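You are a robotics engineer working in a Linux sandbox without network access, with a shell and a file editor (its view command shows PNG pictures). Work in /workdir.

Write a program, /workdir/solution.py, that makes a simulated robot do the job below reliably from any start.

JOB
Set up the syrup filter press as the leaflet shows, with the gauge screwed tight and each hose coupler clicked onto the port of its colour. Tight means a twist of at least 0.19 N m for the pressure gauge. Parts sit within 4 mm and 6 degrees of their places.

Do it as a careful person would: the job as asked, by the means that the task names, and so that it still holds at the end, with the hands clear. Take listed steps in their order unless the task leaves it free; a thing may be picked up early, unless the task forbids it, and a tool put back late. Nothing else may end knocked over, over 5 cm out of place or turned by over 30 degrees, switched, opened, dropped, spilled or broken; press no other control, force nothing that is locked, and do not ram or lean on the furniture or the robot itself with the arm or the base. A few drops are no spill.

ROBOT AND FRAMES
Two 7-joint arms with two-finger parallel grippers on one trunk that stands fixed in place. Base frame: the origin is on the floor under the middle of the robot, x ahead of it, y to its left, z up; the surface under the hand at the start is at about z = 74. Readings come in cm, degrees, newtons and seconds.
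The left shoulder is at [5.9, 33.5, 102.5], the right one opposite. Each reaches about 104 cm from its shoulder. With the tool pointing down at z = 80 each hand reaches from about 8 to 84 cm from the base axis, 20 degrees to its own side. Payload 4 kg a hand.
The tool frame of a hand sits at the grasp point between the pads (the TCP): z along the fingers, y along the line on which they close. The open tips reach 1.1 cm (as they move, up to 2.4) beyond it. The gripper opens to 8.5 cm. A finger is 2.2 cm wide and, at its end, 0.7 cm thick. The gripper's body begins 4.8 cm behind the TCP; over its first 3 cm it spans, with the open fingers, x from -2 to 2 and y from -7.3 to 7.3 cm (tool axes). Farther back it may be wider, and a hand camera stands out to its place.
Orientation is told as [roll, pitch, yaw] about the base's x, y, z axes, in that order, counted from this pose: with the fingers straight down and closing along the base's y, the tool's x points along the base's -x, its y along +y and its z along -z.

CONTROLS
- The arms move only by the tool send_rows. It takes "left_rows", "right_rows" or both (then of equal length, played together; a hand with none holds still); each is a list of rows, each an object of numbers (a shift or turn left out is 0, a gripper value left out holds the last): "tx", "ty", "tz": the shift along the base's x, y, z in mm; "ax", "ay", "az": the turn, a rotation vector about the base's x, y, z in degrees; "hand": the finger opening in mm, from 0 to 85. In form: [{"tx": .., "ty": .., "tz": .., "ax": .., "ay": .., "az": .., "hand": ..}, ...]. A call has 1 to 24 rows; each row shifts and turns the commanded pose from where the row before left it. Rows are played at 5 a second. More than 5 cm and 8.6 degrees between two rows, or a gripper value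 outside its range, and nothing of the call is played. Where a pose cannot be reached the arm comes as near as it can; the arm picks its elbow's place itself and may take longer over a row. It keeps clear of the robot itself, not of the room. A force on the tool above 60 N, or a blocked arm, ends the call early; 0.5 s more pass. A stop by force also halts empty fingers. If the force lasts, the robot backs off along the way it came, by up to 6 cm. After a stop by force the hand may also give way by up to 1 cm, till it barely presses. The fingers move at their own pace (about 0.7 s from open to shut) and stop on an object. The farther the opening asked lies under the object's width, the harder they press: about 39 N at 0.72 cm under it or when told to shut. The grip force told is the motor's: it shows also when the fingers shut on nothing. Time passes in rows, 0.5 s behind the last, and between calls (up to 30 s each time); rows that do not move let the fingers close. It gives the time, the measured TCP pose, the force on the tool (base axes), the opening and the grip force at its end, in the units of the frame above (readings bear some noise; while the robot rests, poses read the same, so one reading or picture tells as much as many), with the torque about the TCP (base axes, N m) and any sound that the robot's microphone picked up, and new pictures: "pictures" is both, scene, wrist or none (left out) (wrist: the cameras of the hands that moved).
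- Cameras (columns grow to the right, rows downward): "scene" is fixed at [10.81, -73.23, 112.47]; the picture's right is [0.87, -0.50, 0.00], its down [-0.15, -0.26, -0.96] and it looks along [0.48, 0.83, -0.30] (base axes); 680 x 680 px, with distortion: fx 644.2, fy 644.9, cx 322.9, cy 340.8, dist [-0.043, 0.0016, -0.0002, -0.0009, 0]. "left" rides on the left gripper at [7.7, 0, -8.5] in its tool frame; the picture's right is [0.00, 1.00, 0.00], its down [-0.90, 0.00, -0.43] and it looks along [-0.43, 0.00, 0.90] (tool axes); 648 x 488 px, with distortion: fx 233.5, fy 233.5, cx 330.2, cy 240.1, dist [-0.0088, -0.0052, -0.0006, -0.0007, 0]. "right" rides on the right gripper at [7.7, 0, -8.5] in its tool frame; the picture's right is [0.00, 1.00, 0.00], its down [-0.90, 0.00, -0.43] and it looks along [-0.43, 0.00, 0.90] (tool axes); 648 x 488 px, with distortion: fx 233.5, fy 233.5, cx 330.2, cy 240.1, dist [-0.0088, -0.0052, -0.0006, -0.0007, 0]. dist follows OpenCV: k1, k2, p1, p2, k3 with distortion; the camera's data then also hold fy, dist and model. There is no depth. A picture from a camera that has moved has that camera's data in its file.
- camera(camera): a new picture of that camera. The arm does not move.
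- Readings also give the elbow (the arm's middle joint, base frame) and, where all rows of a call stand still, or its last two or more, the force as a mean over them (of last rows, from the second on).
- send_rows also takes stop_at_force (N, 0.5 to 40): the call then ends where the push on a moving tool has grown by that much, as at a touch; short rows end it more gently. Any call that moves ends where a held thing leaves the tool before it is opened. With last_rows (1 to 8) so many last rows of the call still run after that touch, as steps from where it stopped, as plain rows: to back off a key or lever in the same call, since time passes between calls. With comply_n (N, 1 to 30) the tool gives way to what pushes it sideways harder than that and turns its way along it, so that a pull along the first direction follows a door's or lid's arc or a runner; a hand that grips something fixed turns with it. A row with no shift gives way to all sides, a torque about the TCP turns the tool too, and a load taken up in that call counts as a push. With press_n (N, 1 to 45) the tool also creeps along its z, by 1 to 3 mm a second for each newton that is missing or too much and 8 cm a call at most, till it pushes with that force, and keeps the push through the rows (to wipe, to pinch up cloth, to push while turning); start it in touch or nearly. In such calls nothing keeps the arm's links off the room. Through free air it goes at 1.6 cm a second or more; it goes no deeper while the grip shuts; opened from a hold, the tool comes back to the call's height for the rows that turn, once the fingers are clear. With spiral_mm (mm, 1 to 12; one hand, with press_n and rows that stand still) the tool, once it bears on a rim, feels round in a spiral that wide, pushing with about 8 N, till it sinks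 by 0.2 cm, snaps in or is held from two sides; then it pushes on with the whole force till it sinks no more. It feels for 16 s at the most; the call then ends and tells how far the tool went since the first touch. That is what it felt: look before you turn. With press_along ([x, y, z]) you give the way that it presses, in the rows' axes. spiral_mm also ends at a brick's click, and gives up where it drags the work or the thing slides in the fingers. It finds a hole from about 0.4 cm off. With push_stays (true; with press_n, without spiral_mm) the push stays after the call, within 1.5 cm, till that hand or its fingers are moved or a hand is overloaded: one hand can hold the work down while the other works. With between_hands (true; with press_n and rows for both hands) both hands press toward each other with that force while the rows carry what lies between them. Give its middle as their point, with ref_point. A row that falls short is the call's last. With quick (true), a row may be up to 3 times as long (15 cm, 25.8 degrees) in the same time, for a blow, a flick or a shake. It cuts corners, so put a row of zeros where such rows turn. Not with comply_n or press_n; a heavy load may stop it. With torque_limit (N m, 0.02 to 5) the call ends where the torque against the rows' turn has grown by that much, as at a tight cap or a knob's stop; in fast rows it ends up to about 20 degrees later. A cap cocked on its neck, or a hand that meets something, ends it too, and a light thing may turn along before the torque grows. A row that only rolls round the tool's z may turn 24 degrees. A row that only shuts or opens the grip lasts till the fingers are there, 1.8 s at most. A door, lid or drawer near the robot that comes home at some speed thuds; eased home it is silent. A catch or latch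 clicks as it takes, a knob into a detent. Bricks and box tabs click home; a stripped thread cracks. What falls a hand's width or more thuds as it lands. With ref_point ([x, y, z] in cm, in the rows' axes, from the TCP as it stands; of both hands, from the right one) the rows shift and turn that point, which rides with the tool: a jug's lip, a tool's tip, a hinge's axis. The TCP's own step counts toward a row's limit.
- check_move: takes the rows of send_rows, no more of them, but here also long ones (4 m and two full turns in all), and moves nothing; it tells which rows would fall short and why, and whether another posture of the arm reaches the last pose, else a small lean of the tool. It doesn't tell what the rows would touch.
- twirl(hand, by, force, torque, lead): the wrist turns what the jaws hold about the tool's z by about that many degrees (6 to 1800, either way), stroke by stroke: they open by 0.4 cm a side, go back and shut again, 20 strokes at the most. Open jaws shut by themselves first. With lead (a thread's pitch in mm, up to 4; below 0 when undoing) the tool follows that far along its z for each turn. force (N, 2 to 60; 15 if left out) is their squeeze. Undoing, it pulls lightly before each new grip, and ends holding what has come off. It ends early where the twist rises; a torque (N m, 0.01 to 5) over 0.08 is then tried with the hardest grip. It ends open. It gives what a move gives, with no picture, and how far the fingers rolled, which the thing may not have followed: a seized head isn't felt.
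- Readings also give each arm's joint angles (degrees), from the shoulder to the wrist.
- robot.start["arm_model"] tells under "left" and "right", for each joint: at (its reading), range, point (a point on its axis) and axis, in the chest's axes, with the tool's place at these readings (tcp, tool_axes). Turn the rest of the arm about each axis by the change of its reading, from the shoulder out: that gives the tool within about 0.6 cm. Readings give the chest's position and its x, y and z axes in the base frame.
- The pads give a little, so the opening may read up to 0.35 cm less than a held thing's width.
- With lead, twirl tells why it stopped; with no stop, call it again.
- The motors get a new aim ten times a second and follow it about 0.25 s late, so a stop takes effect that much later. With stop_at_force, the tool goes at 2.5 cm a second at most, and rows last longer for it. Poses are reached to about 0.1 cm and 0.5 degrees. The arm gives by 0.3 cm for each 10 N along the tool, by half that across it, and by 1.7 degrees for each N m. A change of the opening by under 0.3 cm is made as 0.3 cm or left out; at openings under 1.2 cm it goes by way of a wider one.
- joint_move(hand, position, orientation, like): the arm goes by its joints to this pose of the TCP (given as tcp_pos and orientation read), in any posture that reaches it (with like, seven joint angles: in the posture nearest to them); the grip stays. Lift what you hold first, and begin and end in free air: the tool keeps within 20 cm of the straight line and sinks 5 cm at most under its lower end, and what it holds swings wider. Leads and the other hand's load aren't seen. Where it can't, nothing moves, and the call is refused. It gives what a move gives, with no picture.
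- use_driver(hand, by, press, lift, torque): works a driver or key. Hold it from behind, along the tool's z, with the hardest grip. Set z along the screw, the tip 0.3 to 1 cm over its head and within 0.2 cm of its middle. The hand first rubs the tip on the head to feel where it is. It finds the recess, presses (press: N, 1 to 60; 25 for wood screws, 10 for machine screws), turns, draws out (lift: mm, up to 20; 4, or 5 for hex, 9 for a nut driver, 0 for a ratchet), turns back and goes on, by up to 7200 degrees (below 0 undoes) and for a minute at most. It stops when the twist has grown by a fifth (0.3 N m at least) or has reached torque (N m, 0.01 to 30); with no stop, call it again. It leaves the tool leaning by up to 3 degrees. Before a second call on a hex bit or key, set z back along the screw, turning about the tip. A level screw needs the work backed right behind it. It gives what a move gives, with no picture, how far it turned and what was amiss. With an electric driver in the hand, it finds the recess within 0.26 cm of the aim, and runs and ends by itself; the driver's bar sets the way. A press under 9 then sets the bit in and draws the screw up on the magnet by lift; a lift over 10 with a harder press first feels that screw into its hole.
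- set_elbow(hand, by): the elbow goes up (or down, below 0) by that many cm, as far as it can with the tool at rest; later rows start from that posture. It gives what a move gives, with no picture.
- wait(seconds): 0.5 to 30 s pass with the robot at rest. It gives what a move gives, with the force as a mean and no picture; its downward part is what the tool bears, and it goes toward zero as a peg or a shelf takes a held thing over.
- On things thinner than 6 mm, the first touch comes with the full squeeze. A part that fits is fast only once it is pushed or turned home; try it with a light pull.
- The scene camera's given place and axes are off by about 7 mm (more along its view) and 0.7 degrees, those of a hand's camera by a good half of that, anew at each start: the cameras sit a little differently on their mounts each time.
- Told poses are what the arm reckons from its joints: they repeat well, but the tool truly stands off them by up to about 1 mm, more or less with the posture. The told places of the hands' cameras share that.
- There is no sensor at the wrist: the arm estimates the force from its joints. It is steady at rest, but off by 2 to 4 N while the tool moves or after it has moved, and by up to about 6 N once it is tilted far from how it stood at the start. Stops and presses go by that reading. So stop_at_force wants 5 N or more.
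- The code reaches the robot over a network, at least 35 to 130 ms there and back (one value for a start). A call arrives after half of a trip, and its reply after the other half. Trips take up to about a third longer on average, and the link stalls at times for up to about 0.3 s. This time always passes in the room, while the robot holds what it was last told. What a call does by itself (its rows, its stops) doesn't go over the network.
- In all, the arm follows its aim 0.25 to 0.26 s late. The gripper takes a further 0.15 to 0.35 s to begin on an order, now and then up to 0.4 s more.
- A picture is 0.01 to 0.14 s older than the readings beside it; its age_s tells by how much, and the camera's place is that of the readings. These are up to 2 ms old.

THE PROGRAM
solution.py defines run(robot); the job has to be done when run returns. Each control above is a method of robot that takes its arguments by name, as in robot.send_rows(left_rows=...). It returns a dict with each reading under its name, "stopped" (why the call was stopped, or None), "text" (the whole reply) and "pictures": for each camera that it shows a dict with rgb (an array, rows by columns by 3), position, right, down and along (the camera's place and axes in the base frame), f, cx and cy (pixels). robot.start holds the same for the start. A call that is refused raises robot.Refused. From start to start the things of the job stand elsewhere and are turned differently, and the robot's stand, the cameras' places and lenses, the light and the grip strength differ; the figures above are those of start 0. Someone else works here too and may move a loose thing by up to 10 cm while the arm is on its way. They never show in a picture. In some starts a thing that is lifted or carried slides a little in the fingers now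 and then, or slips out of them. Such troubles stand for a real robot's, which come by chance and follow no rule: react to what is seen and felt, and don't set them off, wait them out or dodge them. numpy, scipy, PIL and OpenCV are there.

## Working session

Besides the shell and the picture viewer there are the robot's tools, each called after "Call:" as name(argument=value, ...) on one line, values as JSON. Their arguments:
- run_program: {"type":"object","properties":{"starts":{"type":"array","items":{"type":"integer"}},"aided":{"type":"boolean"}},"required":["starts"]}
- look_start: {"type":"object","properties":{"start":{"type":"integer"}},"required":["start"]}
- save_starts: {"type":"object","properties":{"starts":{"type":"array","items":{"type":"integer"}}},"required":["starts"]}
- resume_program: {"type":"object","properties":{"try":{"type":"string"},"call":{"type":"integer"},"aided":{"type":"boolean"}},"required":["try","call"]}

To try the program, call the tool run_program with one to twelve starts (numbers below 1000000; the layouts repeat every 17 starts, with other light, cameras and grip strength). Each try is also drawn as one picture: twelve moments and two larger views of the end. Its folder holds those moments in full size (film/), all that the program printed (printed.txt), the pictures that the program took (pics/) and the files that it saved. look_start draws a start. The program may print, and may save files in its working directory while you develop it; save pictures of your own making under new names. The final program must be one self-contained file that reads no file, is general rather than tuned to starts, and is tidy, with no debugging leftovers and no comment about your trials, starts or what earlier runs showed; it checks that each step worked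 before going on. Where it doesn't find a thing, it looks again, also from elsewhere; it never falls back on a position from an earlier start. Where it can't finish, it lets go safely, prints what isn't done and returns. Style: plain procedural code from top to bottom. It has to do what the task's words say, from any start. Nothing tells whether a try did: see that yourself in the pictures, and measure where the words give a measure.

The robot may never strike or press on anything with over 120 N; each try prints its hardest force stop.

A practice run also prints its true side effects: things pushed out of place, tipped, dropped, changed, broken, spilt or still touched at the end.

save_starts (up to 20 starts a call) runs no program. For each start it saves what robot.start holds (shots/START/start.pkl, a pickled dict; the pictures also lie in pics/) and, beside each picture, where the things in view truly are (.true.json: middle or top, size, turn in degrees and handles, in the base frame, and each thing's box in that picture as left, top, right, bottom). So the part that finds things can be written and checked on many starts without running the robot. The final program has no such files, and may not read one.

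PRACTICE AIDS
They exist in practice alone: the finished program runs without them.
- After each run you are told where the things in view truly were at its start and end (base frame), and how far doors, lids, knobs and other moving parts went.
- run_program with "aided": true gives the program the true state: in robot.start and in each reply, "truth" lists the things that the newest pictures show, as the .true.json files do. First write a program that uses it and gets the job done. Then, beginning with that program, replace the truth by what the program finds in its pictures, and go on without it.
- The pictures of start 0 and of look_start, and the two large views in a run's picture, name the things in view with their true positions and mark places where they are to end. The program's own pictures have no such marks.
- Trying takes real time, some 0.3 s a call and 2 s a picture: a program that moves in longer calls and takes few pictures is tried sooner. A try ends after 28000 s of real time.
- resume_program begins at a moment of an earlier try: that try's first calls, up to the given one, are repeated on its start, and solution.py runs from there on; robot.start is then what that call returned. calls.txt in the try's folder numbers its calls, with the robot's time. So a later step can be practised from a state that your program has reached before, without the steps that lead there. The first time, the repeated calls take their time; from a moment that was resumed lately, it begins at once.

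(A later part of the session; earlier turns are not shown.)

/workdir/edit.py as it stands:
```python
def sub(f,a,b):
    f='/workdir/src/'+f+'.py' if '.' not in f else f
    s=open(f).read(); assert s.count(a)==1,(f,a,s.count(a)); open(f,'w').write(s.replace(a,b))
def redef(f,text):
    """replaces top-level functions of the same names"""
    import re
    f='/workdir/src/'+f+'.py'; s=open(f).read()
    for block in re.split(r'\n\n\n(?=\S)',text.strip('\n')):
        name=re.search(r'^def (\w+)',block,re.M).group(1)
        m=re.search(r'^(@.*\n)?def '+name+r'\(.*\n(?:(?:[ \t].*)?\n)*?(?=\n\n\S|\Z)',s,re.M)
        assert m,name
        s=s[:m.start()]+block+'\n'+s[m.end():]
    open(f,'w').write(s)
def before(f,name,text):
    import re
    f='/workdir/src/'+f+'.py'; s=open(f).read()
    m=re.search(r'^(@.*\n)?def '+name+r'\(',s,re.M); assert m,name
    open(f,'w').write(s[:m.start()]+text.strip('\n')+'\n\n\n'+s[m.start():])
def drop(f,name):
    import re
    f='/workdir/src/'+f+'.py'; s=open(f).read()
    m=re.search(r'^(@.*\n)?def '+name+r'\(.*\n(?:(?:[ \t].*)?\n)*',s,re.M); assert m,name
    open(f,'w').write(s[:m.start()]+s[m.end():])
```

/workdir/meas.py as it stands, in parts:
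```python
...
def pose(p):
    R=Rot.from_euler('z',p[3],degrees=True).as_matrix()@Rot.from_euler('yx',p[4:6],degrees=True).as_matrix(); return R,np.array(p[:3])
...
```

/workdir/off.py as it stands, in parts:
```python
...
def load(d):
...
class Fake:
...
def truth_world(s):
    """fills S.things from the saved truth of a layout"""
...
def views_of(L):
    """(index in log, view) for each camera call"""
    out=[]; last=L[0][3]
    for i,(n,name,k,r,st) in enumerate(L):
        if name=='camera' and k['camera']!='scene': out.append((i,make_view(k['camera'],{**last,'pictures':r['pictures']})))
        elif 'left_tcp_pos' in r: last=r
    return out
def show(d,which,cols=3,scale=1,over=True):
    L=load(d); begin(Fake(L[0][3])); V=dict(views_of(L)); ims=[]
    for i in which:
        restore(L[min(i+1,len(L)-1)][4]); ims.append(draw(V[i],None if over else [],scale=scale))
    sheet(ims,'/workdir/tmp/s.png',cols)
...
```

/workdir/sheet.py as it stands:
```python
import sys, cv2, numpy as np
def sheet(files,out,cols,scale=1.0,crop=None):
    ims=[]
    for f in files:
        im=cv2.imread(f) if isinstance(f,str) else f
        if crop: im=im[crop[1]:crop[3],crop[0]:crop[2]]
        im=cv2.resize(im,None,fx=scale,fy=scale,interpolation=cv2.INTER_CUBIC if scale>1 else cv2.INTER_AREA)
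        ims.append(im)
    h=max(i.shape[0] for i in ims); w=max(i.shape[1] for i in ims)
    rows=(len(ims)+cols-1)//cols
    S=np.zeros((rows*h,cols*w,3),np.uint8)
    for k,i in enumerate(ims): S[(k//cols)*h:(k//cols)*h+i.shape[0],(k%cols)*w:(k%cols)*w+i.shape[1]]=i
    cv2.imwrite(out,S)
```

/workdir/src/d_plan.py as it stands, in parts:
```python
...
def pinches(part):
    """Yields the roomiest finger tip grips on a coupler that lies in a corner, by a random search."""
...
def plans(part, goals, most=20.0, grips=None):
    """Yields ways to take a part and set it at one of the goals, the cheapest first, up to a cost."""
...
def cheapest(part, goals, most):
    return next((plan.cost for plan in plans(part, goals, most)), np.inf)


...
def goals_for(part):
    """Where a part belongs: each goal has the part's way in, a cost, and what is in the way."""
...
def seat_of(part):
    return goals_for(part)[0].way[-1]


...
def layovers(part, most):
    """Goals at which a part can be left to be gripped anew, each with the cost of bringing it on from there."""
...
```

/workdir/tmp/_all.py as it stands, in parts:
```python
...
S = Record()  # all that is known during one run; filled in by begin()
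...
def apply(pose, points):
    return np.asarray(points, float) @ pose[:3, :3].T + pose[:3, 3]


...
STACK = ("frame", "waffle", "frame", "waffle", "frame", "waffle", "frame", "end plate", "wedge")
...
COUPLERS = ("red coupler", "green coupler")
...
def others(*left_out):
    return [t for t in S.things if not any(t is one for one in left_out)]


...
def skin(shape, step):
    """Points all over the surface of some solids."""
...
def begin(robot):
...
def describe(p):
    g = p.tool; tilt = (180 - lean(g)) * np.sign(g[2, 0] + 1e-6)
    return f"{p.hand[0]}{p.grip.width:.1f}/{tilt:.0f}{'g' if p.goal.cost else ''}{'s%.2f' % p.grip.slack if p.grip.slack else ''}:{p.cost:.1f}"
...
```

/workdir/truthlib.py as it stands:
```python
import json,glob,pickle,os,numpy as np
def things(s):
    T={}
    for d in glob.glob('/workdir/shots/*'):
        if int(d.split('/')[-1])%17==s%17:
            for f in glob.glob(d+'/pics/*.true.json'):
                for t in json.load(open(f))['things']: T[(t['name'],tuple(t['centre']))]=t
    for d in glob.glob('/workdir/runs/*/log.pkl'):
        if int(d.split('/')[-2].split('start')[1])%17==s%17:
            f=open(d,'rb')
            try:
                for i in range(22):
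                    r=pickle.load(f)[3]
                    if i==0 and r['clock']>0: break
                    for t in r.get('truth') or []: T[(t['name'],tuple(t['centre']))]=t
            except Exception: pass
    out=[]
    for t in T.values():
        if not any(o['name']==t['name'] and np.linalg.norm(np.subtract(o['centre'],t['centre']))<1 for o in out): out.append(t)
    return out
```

```bash
cd /workdir && cat > t_nook.py <<'E'
from off import *
for s in map(int,sys.argv[1:]):
    truth_world(s)
    S.ground=cv2.convexHull(np.vstack([apply(t.pose, skin(t.solids, 30)) for t in S.things])[:,:2].astype(np.float32))
    for k in STACK:
        part=[t for t in others(*S.stack) if t.kind==k][0]; part.pose=seat_of(part); S.stack.append(part)
    part=max([t for t in S.things if t.kind in COUPLERS],key=lambda t:t.pose[0,3]); t0=time.time()
    G=layovers(part,1.8); print(s,'direct',cheapest(part,goals_for(part),20),'plain',cheapest(part,G,20),len(G),round(time.time()-t0))
    P=list(pinches(part)); print('   ',[(round(g.width,1),round(float(g.cost),1),round(float(g.slack),2),round(float(apply(g.tool,(0,0,2))[2]),1)) for g in P])
    print('   ',[describe(p) for p in islice(plans(part,G,grips=P),2)],round(time.time()-t0))
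E
(./py t_nook.py 5 6 11 > tmp/o1.txt & ./py t_nook.py 12 14 16 > tmp/o2.txt; wait); cat tmp/o1.txt tmp/o2.txt
```

```text
5 direct inf plain inf 12 5
    [(2.3, 3.4, 0.15, 1.7), (1.1, 3.9, 0.3, 4.9), (1.1, 4.2, 0.34, 4.9), (1.1, 3.5, 0.16, 3.9), (1.1, 3.7, 0.3, 4.4)]
    ['r2.3/80gs0.15:5.6', 'r1.1/87gs0.16:5.7'] 16
6 direct inf plain inf 12 5
    [(1.1, 3.5, 0.23, 3.8), (1.1, 4.2, 0.49, 4.3), (4.6, 2.8, 0.07, 2.3), (4.6, 2.7, 0.02, 2.3), (4.6, 2.9, 0.05, 2.3), (4.6, 3.3, 0.22, 2.2)]
    ['l4.6/82gs0.07:4.2', 'l4.6/82gs0.02:4.3'] 15
11 direct inf plain inf 24 8
    [(2.3, 4.7, 0.48, 1.8), (1.1, 4.5, 0.4, 4.9), (1.1, 2.4, 0.0, 4.8), (1.1, 4.0, 0.37, 4.5), (4.6, 2.9, 0.06, 2.3), (4.6, 3.7, 0.22, 2.3), (4.6, 3.2, 0.23, 2.2), (4.6, 3.7, 0.23, 2.2)]
    ['l1.1/-91g:4.3', 'l1.1/-91g:4.3'] 15
12 direct inf plain inf 24 3
    [(2.3, 4.8, 0.52, 0.7), (1.1, 4.2, 0.41, 4.0), (1.1, 4.3, 0.4, 3.9), (4.6, 2.0, 0.0, 2.3), (4.6, 2.5, 0.0, 2.3)]
    ['r4.6/88g:4.9', 'r4.6/88g:5.0'] 13
14 direct inf plain inf 12 3
    [(2.3, 2.6, 0.0, 0.9), (2.3, 2.4, 0.0, 1.3), (2.3, 2.5, 0.0, 0.6), (2.3, 2.4, 0.03, 1.2), (1.1, 1.6, 0.0, 4.3), (1.1, 1.7, 0.0, 4.3), (1.1, 1.7, 0.0, 4.3), (1.1, 1.6, 0.0, 4.3), (4.6, 1.5, 0.0, 2.3), (4.6, 1.4, 0.0, 2.3), (4.6, 1.5, 0.0, 2.3), (4.6, 1.3, 0.0, 2.3)]
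    ['l4.6/90g:3.5', 'l4.6/90g:3.6'] 12
16 direct inf plain inf 12 3
    [(1.1, 3.4, 0.2, 4.9), (1.1, 5.0, 0.54, 4.9), (1.1, 3.1, 0.14, 4.6), (4.6, 4.3, 0.51, 2.2), (4.6, 4.5, 0.53, 2.2), (4.6, 4.5, 0.53, 2.2)]
    ['r1.1/-79gs0.14:4.8', 'r1.1/-79gs0.14:4.9'] 12
```

```bash
cd /workdir && cat src/b_wsearch.py && ./pr 020_start5 'guess|located|DROPPED' 170 | tail -22
```

```text
# ---------------------------------------------------------------- finding a part that has fallen

def outward(world, points):
    return unit(np.stack([distance(world, points + step) - distance(world, points - step)
                          for step in 0.01 * np.eye(3)], 1))


def creases(kind):
    """Short pieces of a part's edges, and of the lines on its drums that can become its silhouette.

    Each row has a point, the piece as a vector, the outward normal, how far the surface
    bends there, and whether it shows from the front too.
    """
    lines = box_edges(kind, 1.2)
    normals = outward(gather([thing(kind, np.eye(4))]), lines[:, :3]) if len(lines) else []
    rows = [np.r_[line[:3], 1.1 * line[3:], normal, 1, True] for line, normal in zip(lines, normals)]
    for solid, angle in product(solids(kind)[solids(kind)[:, 6] > 0], range(0, 360, 20)):
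        (out, around, _), middle, half = frame(yaw=angle)[:3, :3].T, solid[:3], solid[3:6]
        for end in (-1, 1):
            rows += [np.r_[middle + half * (out + end * UP), 0.35 * half * around, unit(out + end * UP), 1, solid[7] == SHARP],
                     np.r_[middle + half * (out + end * UP / 2), half * UP, out, 0.176, False]]
    return np.array(rows)


@lru_cache(None)
def patches(kind):
    """A part's surface as small patches by colour, and its edges; normals are as long as a patch is large."""
    whole, corners = gather([thing(kind, np.eye(4))]), skin(solids(kind), 30)
    low, high = corners.min(0) - 1, corners.max(0) + 1
    cloud = np.random.default_rng(0).uniform(low, high, (200000, 3))
    shell = cloud[abs(distance(whole, cloud) - 0.02) < 0.02]
    points = shell[:200]
    normals = outward(whole, points) * np.prod(high - low) * len(shell) / len(cloud) / 0.04 / len(points)
    lower, upper, border = (("brass", "steel", 1.3) if kind == "gauge" else
                            (COLOUR[kind], "brass", 2.42 if kind in COUPLERS else np.inf))
    rim = skin(solids(kind), 30 if kind in THICK else 1.5)
    colours = np.where(points[:, 2] < border, lower, upper)
    return Record(faces={str(colour): (points[colours == colour], normals[colours == colour]) for colour in set(colours)},
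                  edges=np.split(creases(kind), [3, 6, 9, 10], axis=1),
                  middle=points.mean(0), hull=np.vstack([(points - 0.5 * unit(normals))[:15], rim[ConvexHull(rim).vertices]]))


def prepare(view):
    """Notes for each pixel which known thing it should show, and how far off that is."""
    camera, (rows, columns) = camera_pose(view), view.rgb.shape[:2]
    grid = np.stack(np.meshgrid(np.arange(1, columns + 1, 3), np.arange(1, rows + 1, 3), [1]), -1)[:, :, 0]
    rays = apply(camera, grid.reshape(-1, 3) @ inv(view.lens).T)
    x, y, deep, wide = cv2.boundingRect(S.ground)
    table = Record(pose=np.eye(4), solids=np.array([box((x, x + deep), (y, y + wide), (0, S.table))]))
    depths = [first_hit(gather([item]), camera[:3, 3], rays) for item in (*S.things, view.gripper, table)]
    depths = np.reshape([np.full(len(rays), 300.0), *depths], (-1, *grid.shape[:2]))
    view.label, view.depth = (image.repeat(3, 0).repeat(3, 1)[:rows, :columns]
                              for image in (depths.argmin(0), depths.min(0)))
    view.depth[[0, -1]] = view.depth[:, [0, -1]] = 0
    view.news = {}


def news_map(view, colour):
    """How much each pixel speaks for something of a colour in front of what it should show."""
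    if colour not in view.news:
        match, labels = colour_map(view, colour), view.label.ravel()
        usual = np.clip(np.bincount(labels, match.ravel()) / (np.bincount(labels) + 1), 0.1, 0.8)[view.label]
        view.news[colour] = np.log((0.15 + 0.7 * match) / (match * usual + (1 - match) * (1 - usual)))
    return view.news[colour]


def sighted(view, poses, points):
    """The pixels of a part's points at each of its poses, and which of them no known thing hides."""
    matrices = (projection(view) @ poses).astype(np.float32)
    rays = matrices[:, :, :3] @ points.T.astype(np.float32) + matrices[:, :, 3:]
    depth = np.maximum(rays[:, 2], 1)
    column, row = rays[:, 0] / depth, rays[:, 1] / depth
    pixel = tuple((line + 0.5).clip(0, size - 1).astype(np.int32) for line, size in zip((row, column), view.depth.shape))
    return column + 1j * row, pixel, depth < view.depth[pixel] + 0.3


def pose_scores(kind, poses, views, blur):
    """How well each pose of a part explains the colours and edges that the known things do not."""
    shape, scores = patches(kind), np.zeros(len(poses))
    for view in views:
        eye = (inv(poses) @ camera_pose(view)[:, 3])[:, :3]
        away = (projection(view) @ poses @ np.r_[shape.middle, 1])[:, 2].clip(0)

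        def facing(points, normals):
            return (eye @ normals.T - (points * normals).sum(1)) / norm(eye - shape.middle, axis=1)[:, None]

        for colour, (points, normals) in shape.faces.items():
            _, pixel, seen = sighted(view, poses, points)
            scores += (news_map(view, colour)[pixel] * seen * np.maximum(facing(points, normals), 0)).sum(1)
        points, pieces, normals, bend, sharp = shape.edges
        at, pixel, seen = sighted(view, poses, points)
        along = sighted(view, poses, points + pieces)[0] - at + 1e-6
        front, flanks = facing(points, normals), abs(facing(points, bend * np.cross(unit(pieces), normals)))
        seen &= (front > -flanks) & ((front < flanks) | (sharp.T > 0))
        found = -(edge_map(view, blur)[pixel] * along.conj() / along).real
        scores += 2 * ((found - 0.1) * seen * abs(along)).sum(1) * away / view.lens[0, 0]
    gap, leeway = room_for(surroundings(), poses, shape.hull), (1 + blur) * (0.2 if kind in THICK else 0.1)
    return scores - abs(scores) * (0.8 * ramp(-gap, leeway, 2 * leeway + 0.2) + 0.3 * ramp(gap, leeway, leeway + 1.5))


def likely_places(kind, views, count):
    """Places over the table where the views agree on an unexplained patch of a part's colour."""
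    size, step = (2.5, 1.5) if kind in THICK else (1.0, 1.0)
    lines = span(32, step), span(72, step), np.arange(1, 20, step)
    grid = S.stand.pose[:3, 3] + np.stack(np.meshgrid(*lines, indexing="ij"), -1).reshape(-1, 3)
    votes = 0
    for view in views:
        _, pixel, seen = sighted(view, np.eye(4)[None], grid)
        votes += seen * np.max([news_map(view, colour)[pixel] for colour in patches(kind).faces
                                if colour != "brass" or kind == "gauge"], 0)
    votes = ndimage.gaussian_filter(np.maximum(votes, 0).reshape(*map(len, lines)) ** 2, size / step)
    peaks = np.flatnonzero((votes == ndimage.maximum_filter(votes, 5)) & (votes > 0))
    merit = votes.ravel()[peaks] / (1 + np.maximum(off_table(grid[peaks]) / 8, 0) ** 2)
    return grid[peaks[np.argsort(-merit)[:count]]]


def about(middle, steps):
    """Poses from rows of a shift and a turn, in radians, about a point."""
    poses = np.tile(np.eye(4), (len(steps), 1, 1))
    poses[:, :3, :3] = Rotation.from_rotvec(steps[:, 3:]).as_matrix()
    poses[:, :3, 3] = middle - poses[:, :3, :3] @ middle + steps[:, :3]
    return poses


def climb(kind, poses, views, count, length, blur, rounds):
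    """Improves the best few of some poses by random steps that start about so long and grow shorter."""
    random, shape = np.random.default_rng(0), patches(kind)
    poses = poses[np.argsort(-pose_scores(kind, poses, views, blur))[:count]]
    scale = np.repeat([1, 1 / norm(shape.hull - shape.middle, axis=1).mean()], 3)
    for size in np.geomspace(length, length / 3, rounds):
        steps = random.normal(size=(len(poses), 8, 6)) * scale * size
        steps = np.hstack([steps, -steps])
        trials = poses.repeat(16, 0) @ about(shape.middle, steps.reshape(-1, 6))
        best = np.argsort(-pose_scores(kind, trials, views, blur).reshape(-1, 16))[:, :4, None]
        poses = poses @ about(shape.middle, (0.55, 0.35, 0.2, 0.1) @ np.take_along_axis(steps, best, 1))
    return poses[np.argsort(-pose_scores(kind, poses, views, blur))]


def locate(part, views, refuted=()):
    """The likeliest pose of a part that may lie anyhow and anywhere, but hardly at a refuted place."""
    kind, random, middle = part.kind, np.random.default_rng(len(refuted)), patches(part.kind).middle
    size = 1.0 if kind in THICK else 0.35
    for view in views:
        prepare(view)
    groups = [part.source[None], part.pose[None]]
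    spins = about(middle, np.outer(np.radians(range(0, 360, 30)), (0, 0, 0, 1, 0, 0)))
    for place in likely_places(kind, views, 4 if kind in THICK else 6):
        steps = random.normal(size=(2000, 6)) * 2.5 * size
        steps[:, 3:] = Rotation.from_quat(random.normal(size=(len(steps), 4))).as_rotvec()
        steps[::4, 3:] *= 0.1
        poses = shifted(part.source, place - apply(part.source, middle)) @ about(middle, steps)
        poses = climb(kind, poses, views, int(100 * size), 2 * size, 3.0, 6)
        groups.append(climb(kind, np.vstack(poses[:12, None] @ spins), views, int(60 * size), 1.5 * size, 3.0, 8))
    fits = [thing(kind, pose) for poses in groups for pose in climb(kind, poses, views, 16, 0.7 * size, 1.5, 10)[:3]]
    supports = surroundings(*[t for t in S.things if t.kind == "leaflet"])
    for fit in fits:
        refine([fit], views, (0.4, 0.4, 0.4, 4, 4, 4), (3, 2, 1.5), fit.pose @ frame(middle))
        afloat = room_for(supports, shifted(fit.pose, -0.8 * UP)[None], skin(fit.solids, 0.5))[0]
        apart = room_for(supports, fit.pose[None], fit.solids[:2, :3])[0] > 0
        shares = np.sort([pose_scores(kind, fit.pose[None], [view], 0.5)[0] for view in views])
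        fit.place, fit.score = apply(fit.pose, middle), edge_share(fit, views)[0] * ramp(afloat, 1.0, -0.2) * apart
        fit.likeness = (shares[:-1].sum() + shares[-2]) / 4 ** sum(norm(fit.place - place) < 2.5 for place in refuted)
    S.fits = fits  # DEV
    return max(fits, key=lambda fit: fit.likeness * fit.score ** 2)
located frame [ 44.14  -3.05  86.51  -3.24 -38.2  -97.8 ] edge 0.57 col 1.0 err [ 0.04  0.05 -0.09] true yaw -97.0 tilt 38
DROPPED frame 9 14 [54.8, 13.4, 108.0]
guess frame [ 46.01  21.51  83.54 -58.57 -69.42  96.17] edge 0.56 col 1.0 err [0.01 0.01 0.04] true yaw -129.0 tilt 90
located frame [ 45.99  21.54  83.49 -57.8  -69.32 -83.61] edge 0.58 col 1.0 err [-0.01  0.04 -0.01] true yaw -129.0 tilt 90
DROPPED waffle 12 23 [45.37, -20.87, 101.88]
guess waffle [  45.05  -14.21   81.06 -136.25   -0.31  -86.11] edge 0.34 col 1.0 err [3.55 6.39 0.66] true yaw -91.0 tilt 16
located waffle [   6.21  -33.78   79.28   11.4   -31.39 -160.07] edge 0.36 col 0.88 err [-35.29 -13.18  -1.12] true yaw -91.0 tilt 16
guess waffle [   5.63  -34.01   79.22   12.23  -35.51 -160.62] edge 0.23 col 1.0 err [-35.87 -13.41  -1.18] true yaw -91.0 tilt 16
located waffle [   4.27  -34.17   80.95   81.44  -28.5  -177.17] edge 0.12 col 0.78 err [-37.23 -13.57   0.55] true yaw -91.0 tilt 16
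guess waffle [  81.22  -29.54   90.95  -12.75   56.47 -153.92] edge 0.25 col 1.0 err [36.52 14.16  9.65] true yaw -119.0 tilt 0
guess waffle [  79.89  -33.58   92.4     0.79   33.1  -150.4 ] edge 0.45 col 0.71 err [35.19 10.12 11.1 ] true yaw -119.0 tilt 0
located waffle [ 41.39 -18.49  84.27 137.55   3.47 -86.09] edge 0.0 col 0.71 err [-0.11  2.11  3.87] true yaw -91.0 tilt 16
guess waffle [  4.02 -33.69  81.07  80.02 -41.5   -7.38] edge 0.25 col 1.0 err [-37.48 -13.09   0.67] true yaw -91.0 tilt 16
located waffle [  4.23 -34.39  81.05  88.37 -13.49  15.86] edge 0.11 col 1.0 err [-37.27 -13.79   0.65] true yaw -91.0 tilt 16
guess waffle [ 42.63 -18.2   85.13  95.84 104.25  -6.21] edge 0.46 col 1.0 err [1.13 2.4  4.73] true yaw -91.0 tilt 16
located waffle [ 41.52 -20.09  80.52  -5.44   0.16 -91.45] edge 0.57 col 1.0 err [0.02 0.51 0.12] true yaw -91.0 tilt 16
guess waffle [ 41.52 -20.09  80.52  -5.44   0.16 -91.45] edge 0.35 col 1.0 err [0.02 0.51 0.12] true yaw -91.0 tilt 16
located waffle [  45.13  -14.56   80.88    5.32 -106.   -141.  ] edge 0.33 col 1.0 err [3.63 6.04 0.48] true yaw -91.0 tilt 16
guess waffle [  4.18 -31.11  79.24 -73.42  29.11 -65.95] edge 0.23 col 1.0 err [-37.32 -10.51  -1.16] true yaw -91.0 tilt 16
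located waffle [  6.33 -34.63  81.05  93.38 -10.82   9.27] edge 0.14 col 1.0 err [-35.17 -14.03   0.65] true yaw -91.0 tilt 16
guess waffle [ 46.14 -21.42  95.57 -10.78  22.62 -89.97] edge 0.0 col 0.71 err [ 4.64 -0.82 15.17] true yaw -91.0 tilt 16
guess waffle [   5.14   32.75   81.04    8.17  -11.85 -144.83] edge 0.17 col 0.99 err [-39.56  36.35  -1.46] true yaw -93.0 tilt 0
```

```bash
cd /workdir && ./py - <<'E'
from edit import *
sub('b_wsearch','''    peaks = np.flatnonzero((votes == ndimage.maximum_filter(votes, 5)) & (votes > 0))
''','''    before_robot = grid[:, 0] > S.shoulder["left"][0] + 11
    peaks = np.flatnonzero(((votes == ndimage.maximum_filter(votes, 5)) & (votes > 0)).ravel() & before_robot)
''')
E
./py - <<'E'
from off import *
L=load('020_start5'); begin(Fake(L[0][3])); V=views_of(L); ids=[i for i,v in V]; print(ids[-30:])
show('020_start5',ids[-25:-1:4],3)
E
```

```text
[130, 136, 139, 145, 151, 160, 163, 166, 169, 172, 175, 178, 181, 184, 188, 191, 194, 197, 200, 205, 210, 215, 218, 221, 224, 229, 234, 237, 242, 245]
```

View /workdir/tmp/s.png

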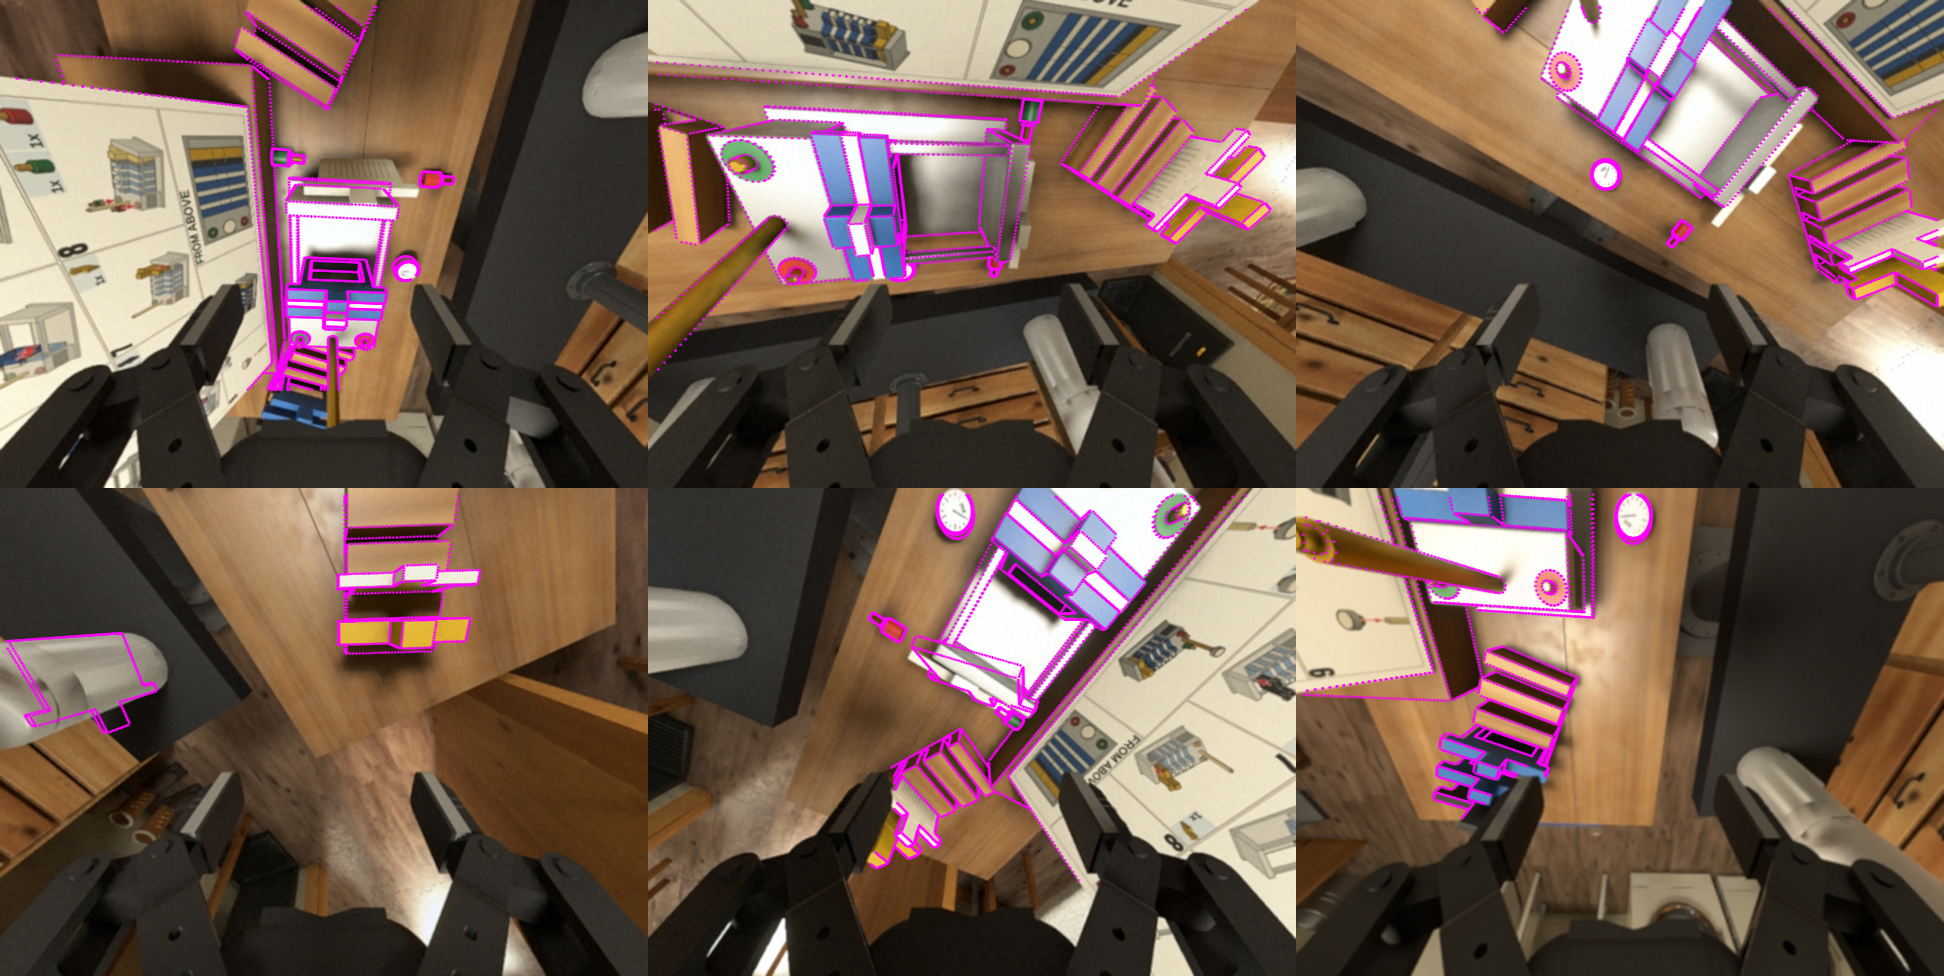

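```bash
cd /workdir && ls && wc -l src/*.py && cat build.sh devtail.py && cat src/y_dev.py
```

```text
__pycache__
build.sh
cmp34
devlib.py
devtail.py
dist.py
edit.py
geo.py
m1.py
m2.py
m3.py
meas.py
mkdrops.py
mkstate.py
off.py
pics
pr
py
runs
seg
sheet.py
shots
slides.py
solution.py
src
start0
t_cal.py
t_detect.py
t_drift.py
t_fallen.py
t_flat.py
t_held.py
t_locate.py
t_map.py
t_nook.py
t_pick.py
t_plan.py
t_route.py
t_small.py
t_survey.py
t_watch.py
tmp
truthlib.py
   291 src/a_base.py
   358 src/b_vision.py
   167 src/b_wsearch.py
   331 src/c_arm.py
   271 src/d_plan.py
   243 src/e_steps.py
   469 src/f_steps.py
    17 src/y_dev.py
  2147 total
#!/bin/bash
cd /workdir; cat src/*.py $@ devtail.py > solution.py; python -m py_compile solution.py


# ---- development wrapper
import pickle as _pk, time as _tm
_run = run
class _Spy:
    def __init__(s, r): s.r = r; s.start = r.start; s.Refused = r.Refused; s.n = 0; s.f = open('log.pkl', 'wb'); s.t0 = _tm.process_time(); s.save('start', {}, r.start)
    def save(s, name, k, r):
        r = dict(r)
        if r.get('truth') and r.get('pictures'): TRUTH[:] = r['truth']
        if r.get('pictures'): r['pictures'] = {c: {**p, 'rgb': cv2.imencode('.jpg', np.asarray(p['rgb'])[:, :, ::-1], [1, 96, cv2.IMWRITE_JPEG_SAMPLING_FACTOR, 0x111111])[1]} for c, p in r['pictures'].items()}
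        st = dict(things=[(t.kind, t.pose.copy()) for t in getattr(S, 'things', [])], mount=dict(getattr(S, 'mount', {})), table=getattr(S, 'table', 74))
        _pk.dump((s.n, name, k, r, st), s.f); s.f.flush()
    def __getattr__(s, name):
        def f(**k):
            s.n += 1
            r = getattr(s.r, name)(**k); s.save(name, k, r)
            h = k.get('hand') or ('left' if 'left_rows' in k else 'right' if 'right_rows' in k else None)
            extra = [l[:230] for l in r['text'].split('\n') if not l.startswith(('left_', 'right_', 'chest', 'clock')) and 'joints allow' not in l]
            if name == 'check_move':
                if 'short' in r['text']: print(f'   #{s.n} check', extra)
            elif h: print(f'   #{s.n}', r['clock'], name[:5], h[0], {a: b for a, b in k.items() if not a.endswith('rows') and a not in ('hand', 'position', 'orientation', 'like', 'press_along')} or '', r[h + '_tcp_pos'], r[h + '_orientation'], 'F', r[h + '_ft_force'], 'T', r[h + '_wrist_torque'], 'w', r[h + '_grip_width'], 'q', [round(x) for x in r[h + '_joint angles']], *extra)
            else: print(f'   #{s.n}', name, *k.values(), *[e for e in extra if 'sound' in e or 'heard' in e])
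            return r
        return f
def run(robot):
    np.set_printoptions(precision=2, suppress=True, linewidth=200)
    spy = _Spy(robot); w = _tm.time()
    _run(spy)
    spy.camera(camera='scene'); judge()
    print('cpu', round(_tm.process_time() - spy.t0), 'wall', round(_tm.time() - w)); print(' ' * 2500)
TRUTH = []
_NAMES = {'frame': 'filter frame', 'waffle': 'waffle plate', 'end plate': 'end plate', 'wedge': 'closing wedge', 'gauge': 'pressure gauge', 'red coupler': 'hose coupler', 'green coupler': 'hose coupler', 'stand': 'filter press stand', 'frame rack': 'slotted holder', 'waffle rack': 'slotted holder'}
def report(what, items, views):
    for item in items:
        h = TALL.get(item.kind) or {'gauge': 3.07, 'stand': 27.0}.get(item.kind, 5 if 'rack' in item.kind else 4.58)
        c = apply(item.pose, (0, 0, h / 2))
        ts = [t for t in TRUTH if t['name'] == _NAMES.get(item.kind)]
        t = min(ts, key=lambda t: norm(c - t['centre'])) if ts else None
        rel = to_numbers(in_stand(item) @ frame((0, 0, EAR_LOW if item.kind in THICK else 0))) if what == 'placed' else np.r_[c, to_numbers(item.pose)[3:]]
        if what != 'placed' or item is items[-1]:
            print(what, item.kind, rel, 'edge', edge_share(item, views)[0].round(2), 'col', colour_share(item, views)[0].round(2), *(['err', (c - t['centre']).round(2), 'true yaw', t['yaw'], 'tilt', t['tilt']] if t else []))
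    if len(views) > 3: print('   mounts', *[np.r_[difference(np.eye(4), S.mount[h])] for h in HANDS])
def describe(p):
    g = p.tool; tilt = (180 - lean(g)) * np.sign(g[2, 0] + 1e-6)
    return f"{p.hand[0]}{p.grip.width:.1f}/{tilt:.0f}{'g' if p.goal.cost else ''}{'s%.2f' % p.grip.slack if p.grip.slack else ''}:{p.cost:.1f}"
def judge():
    pass
```

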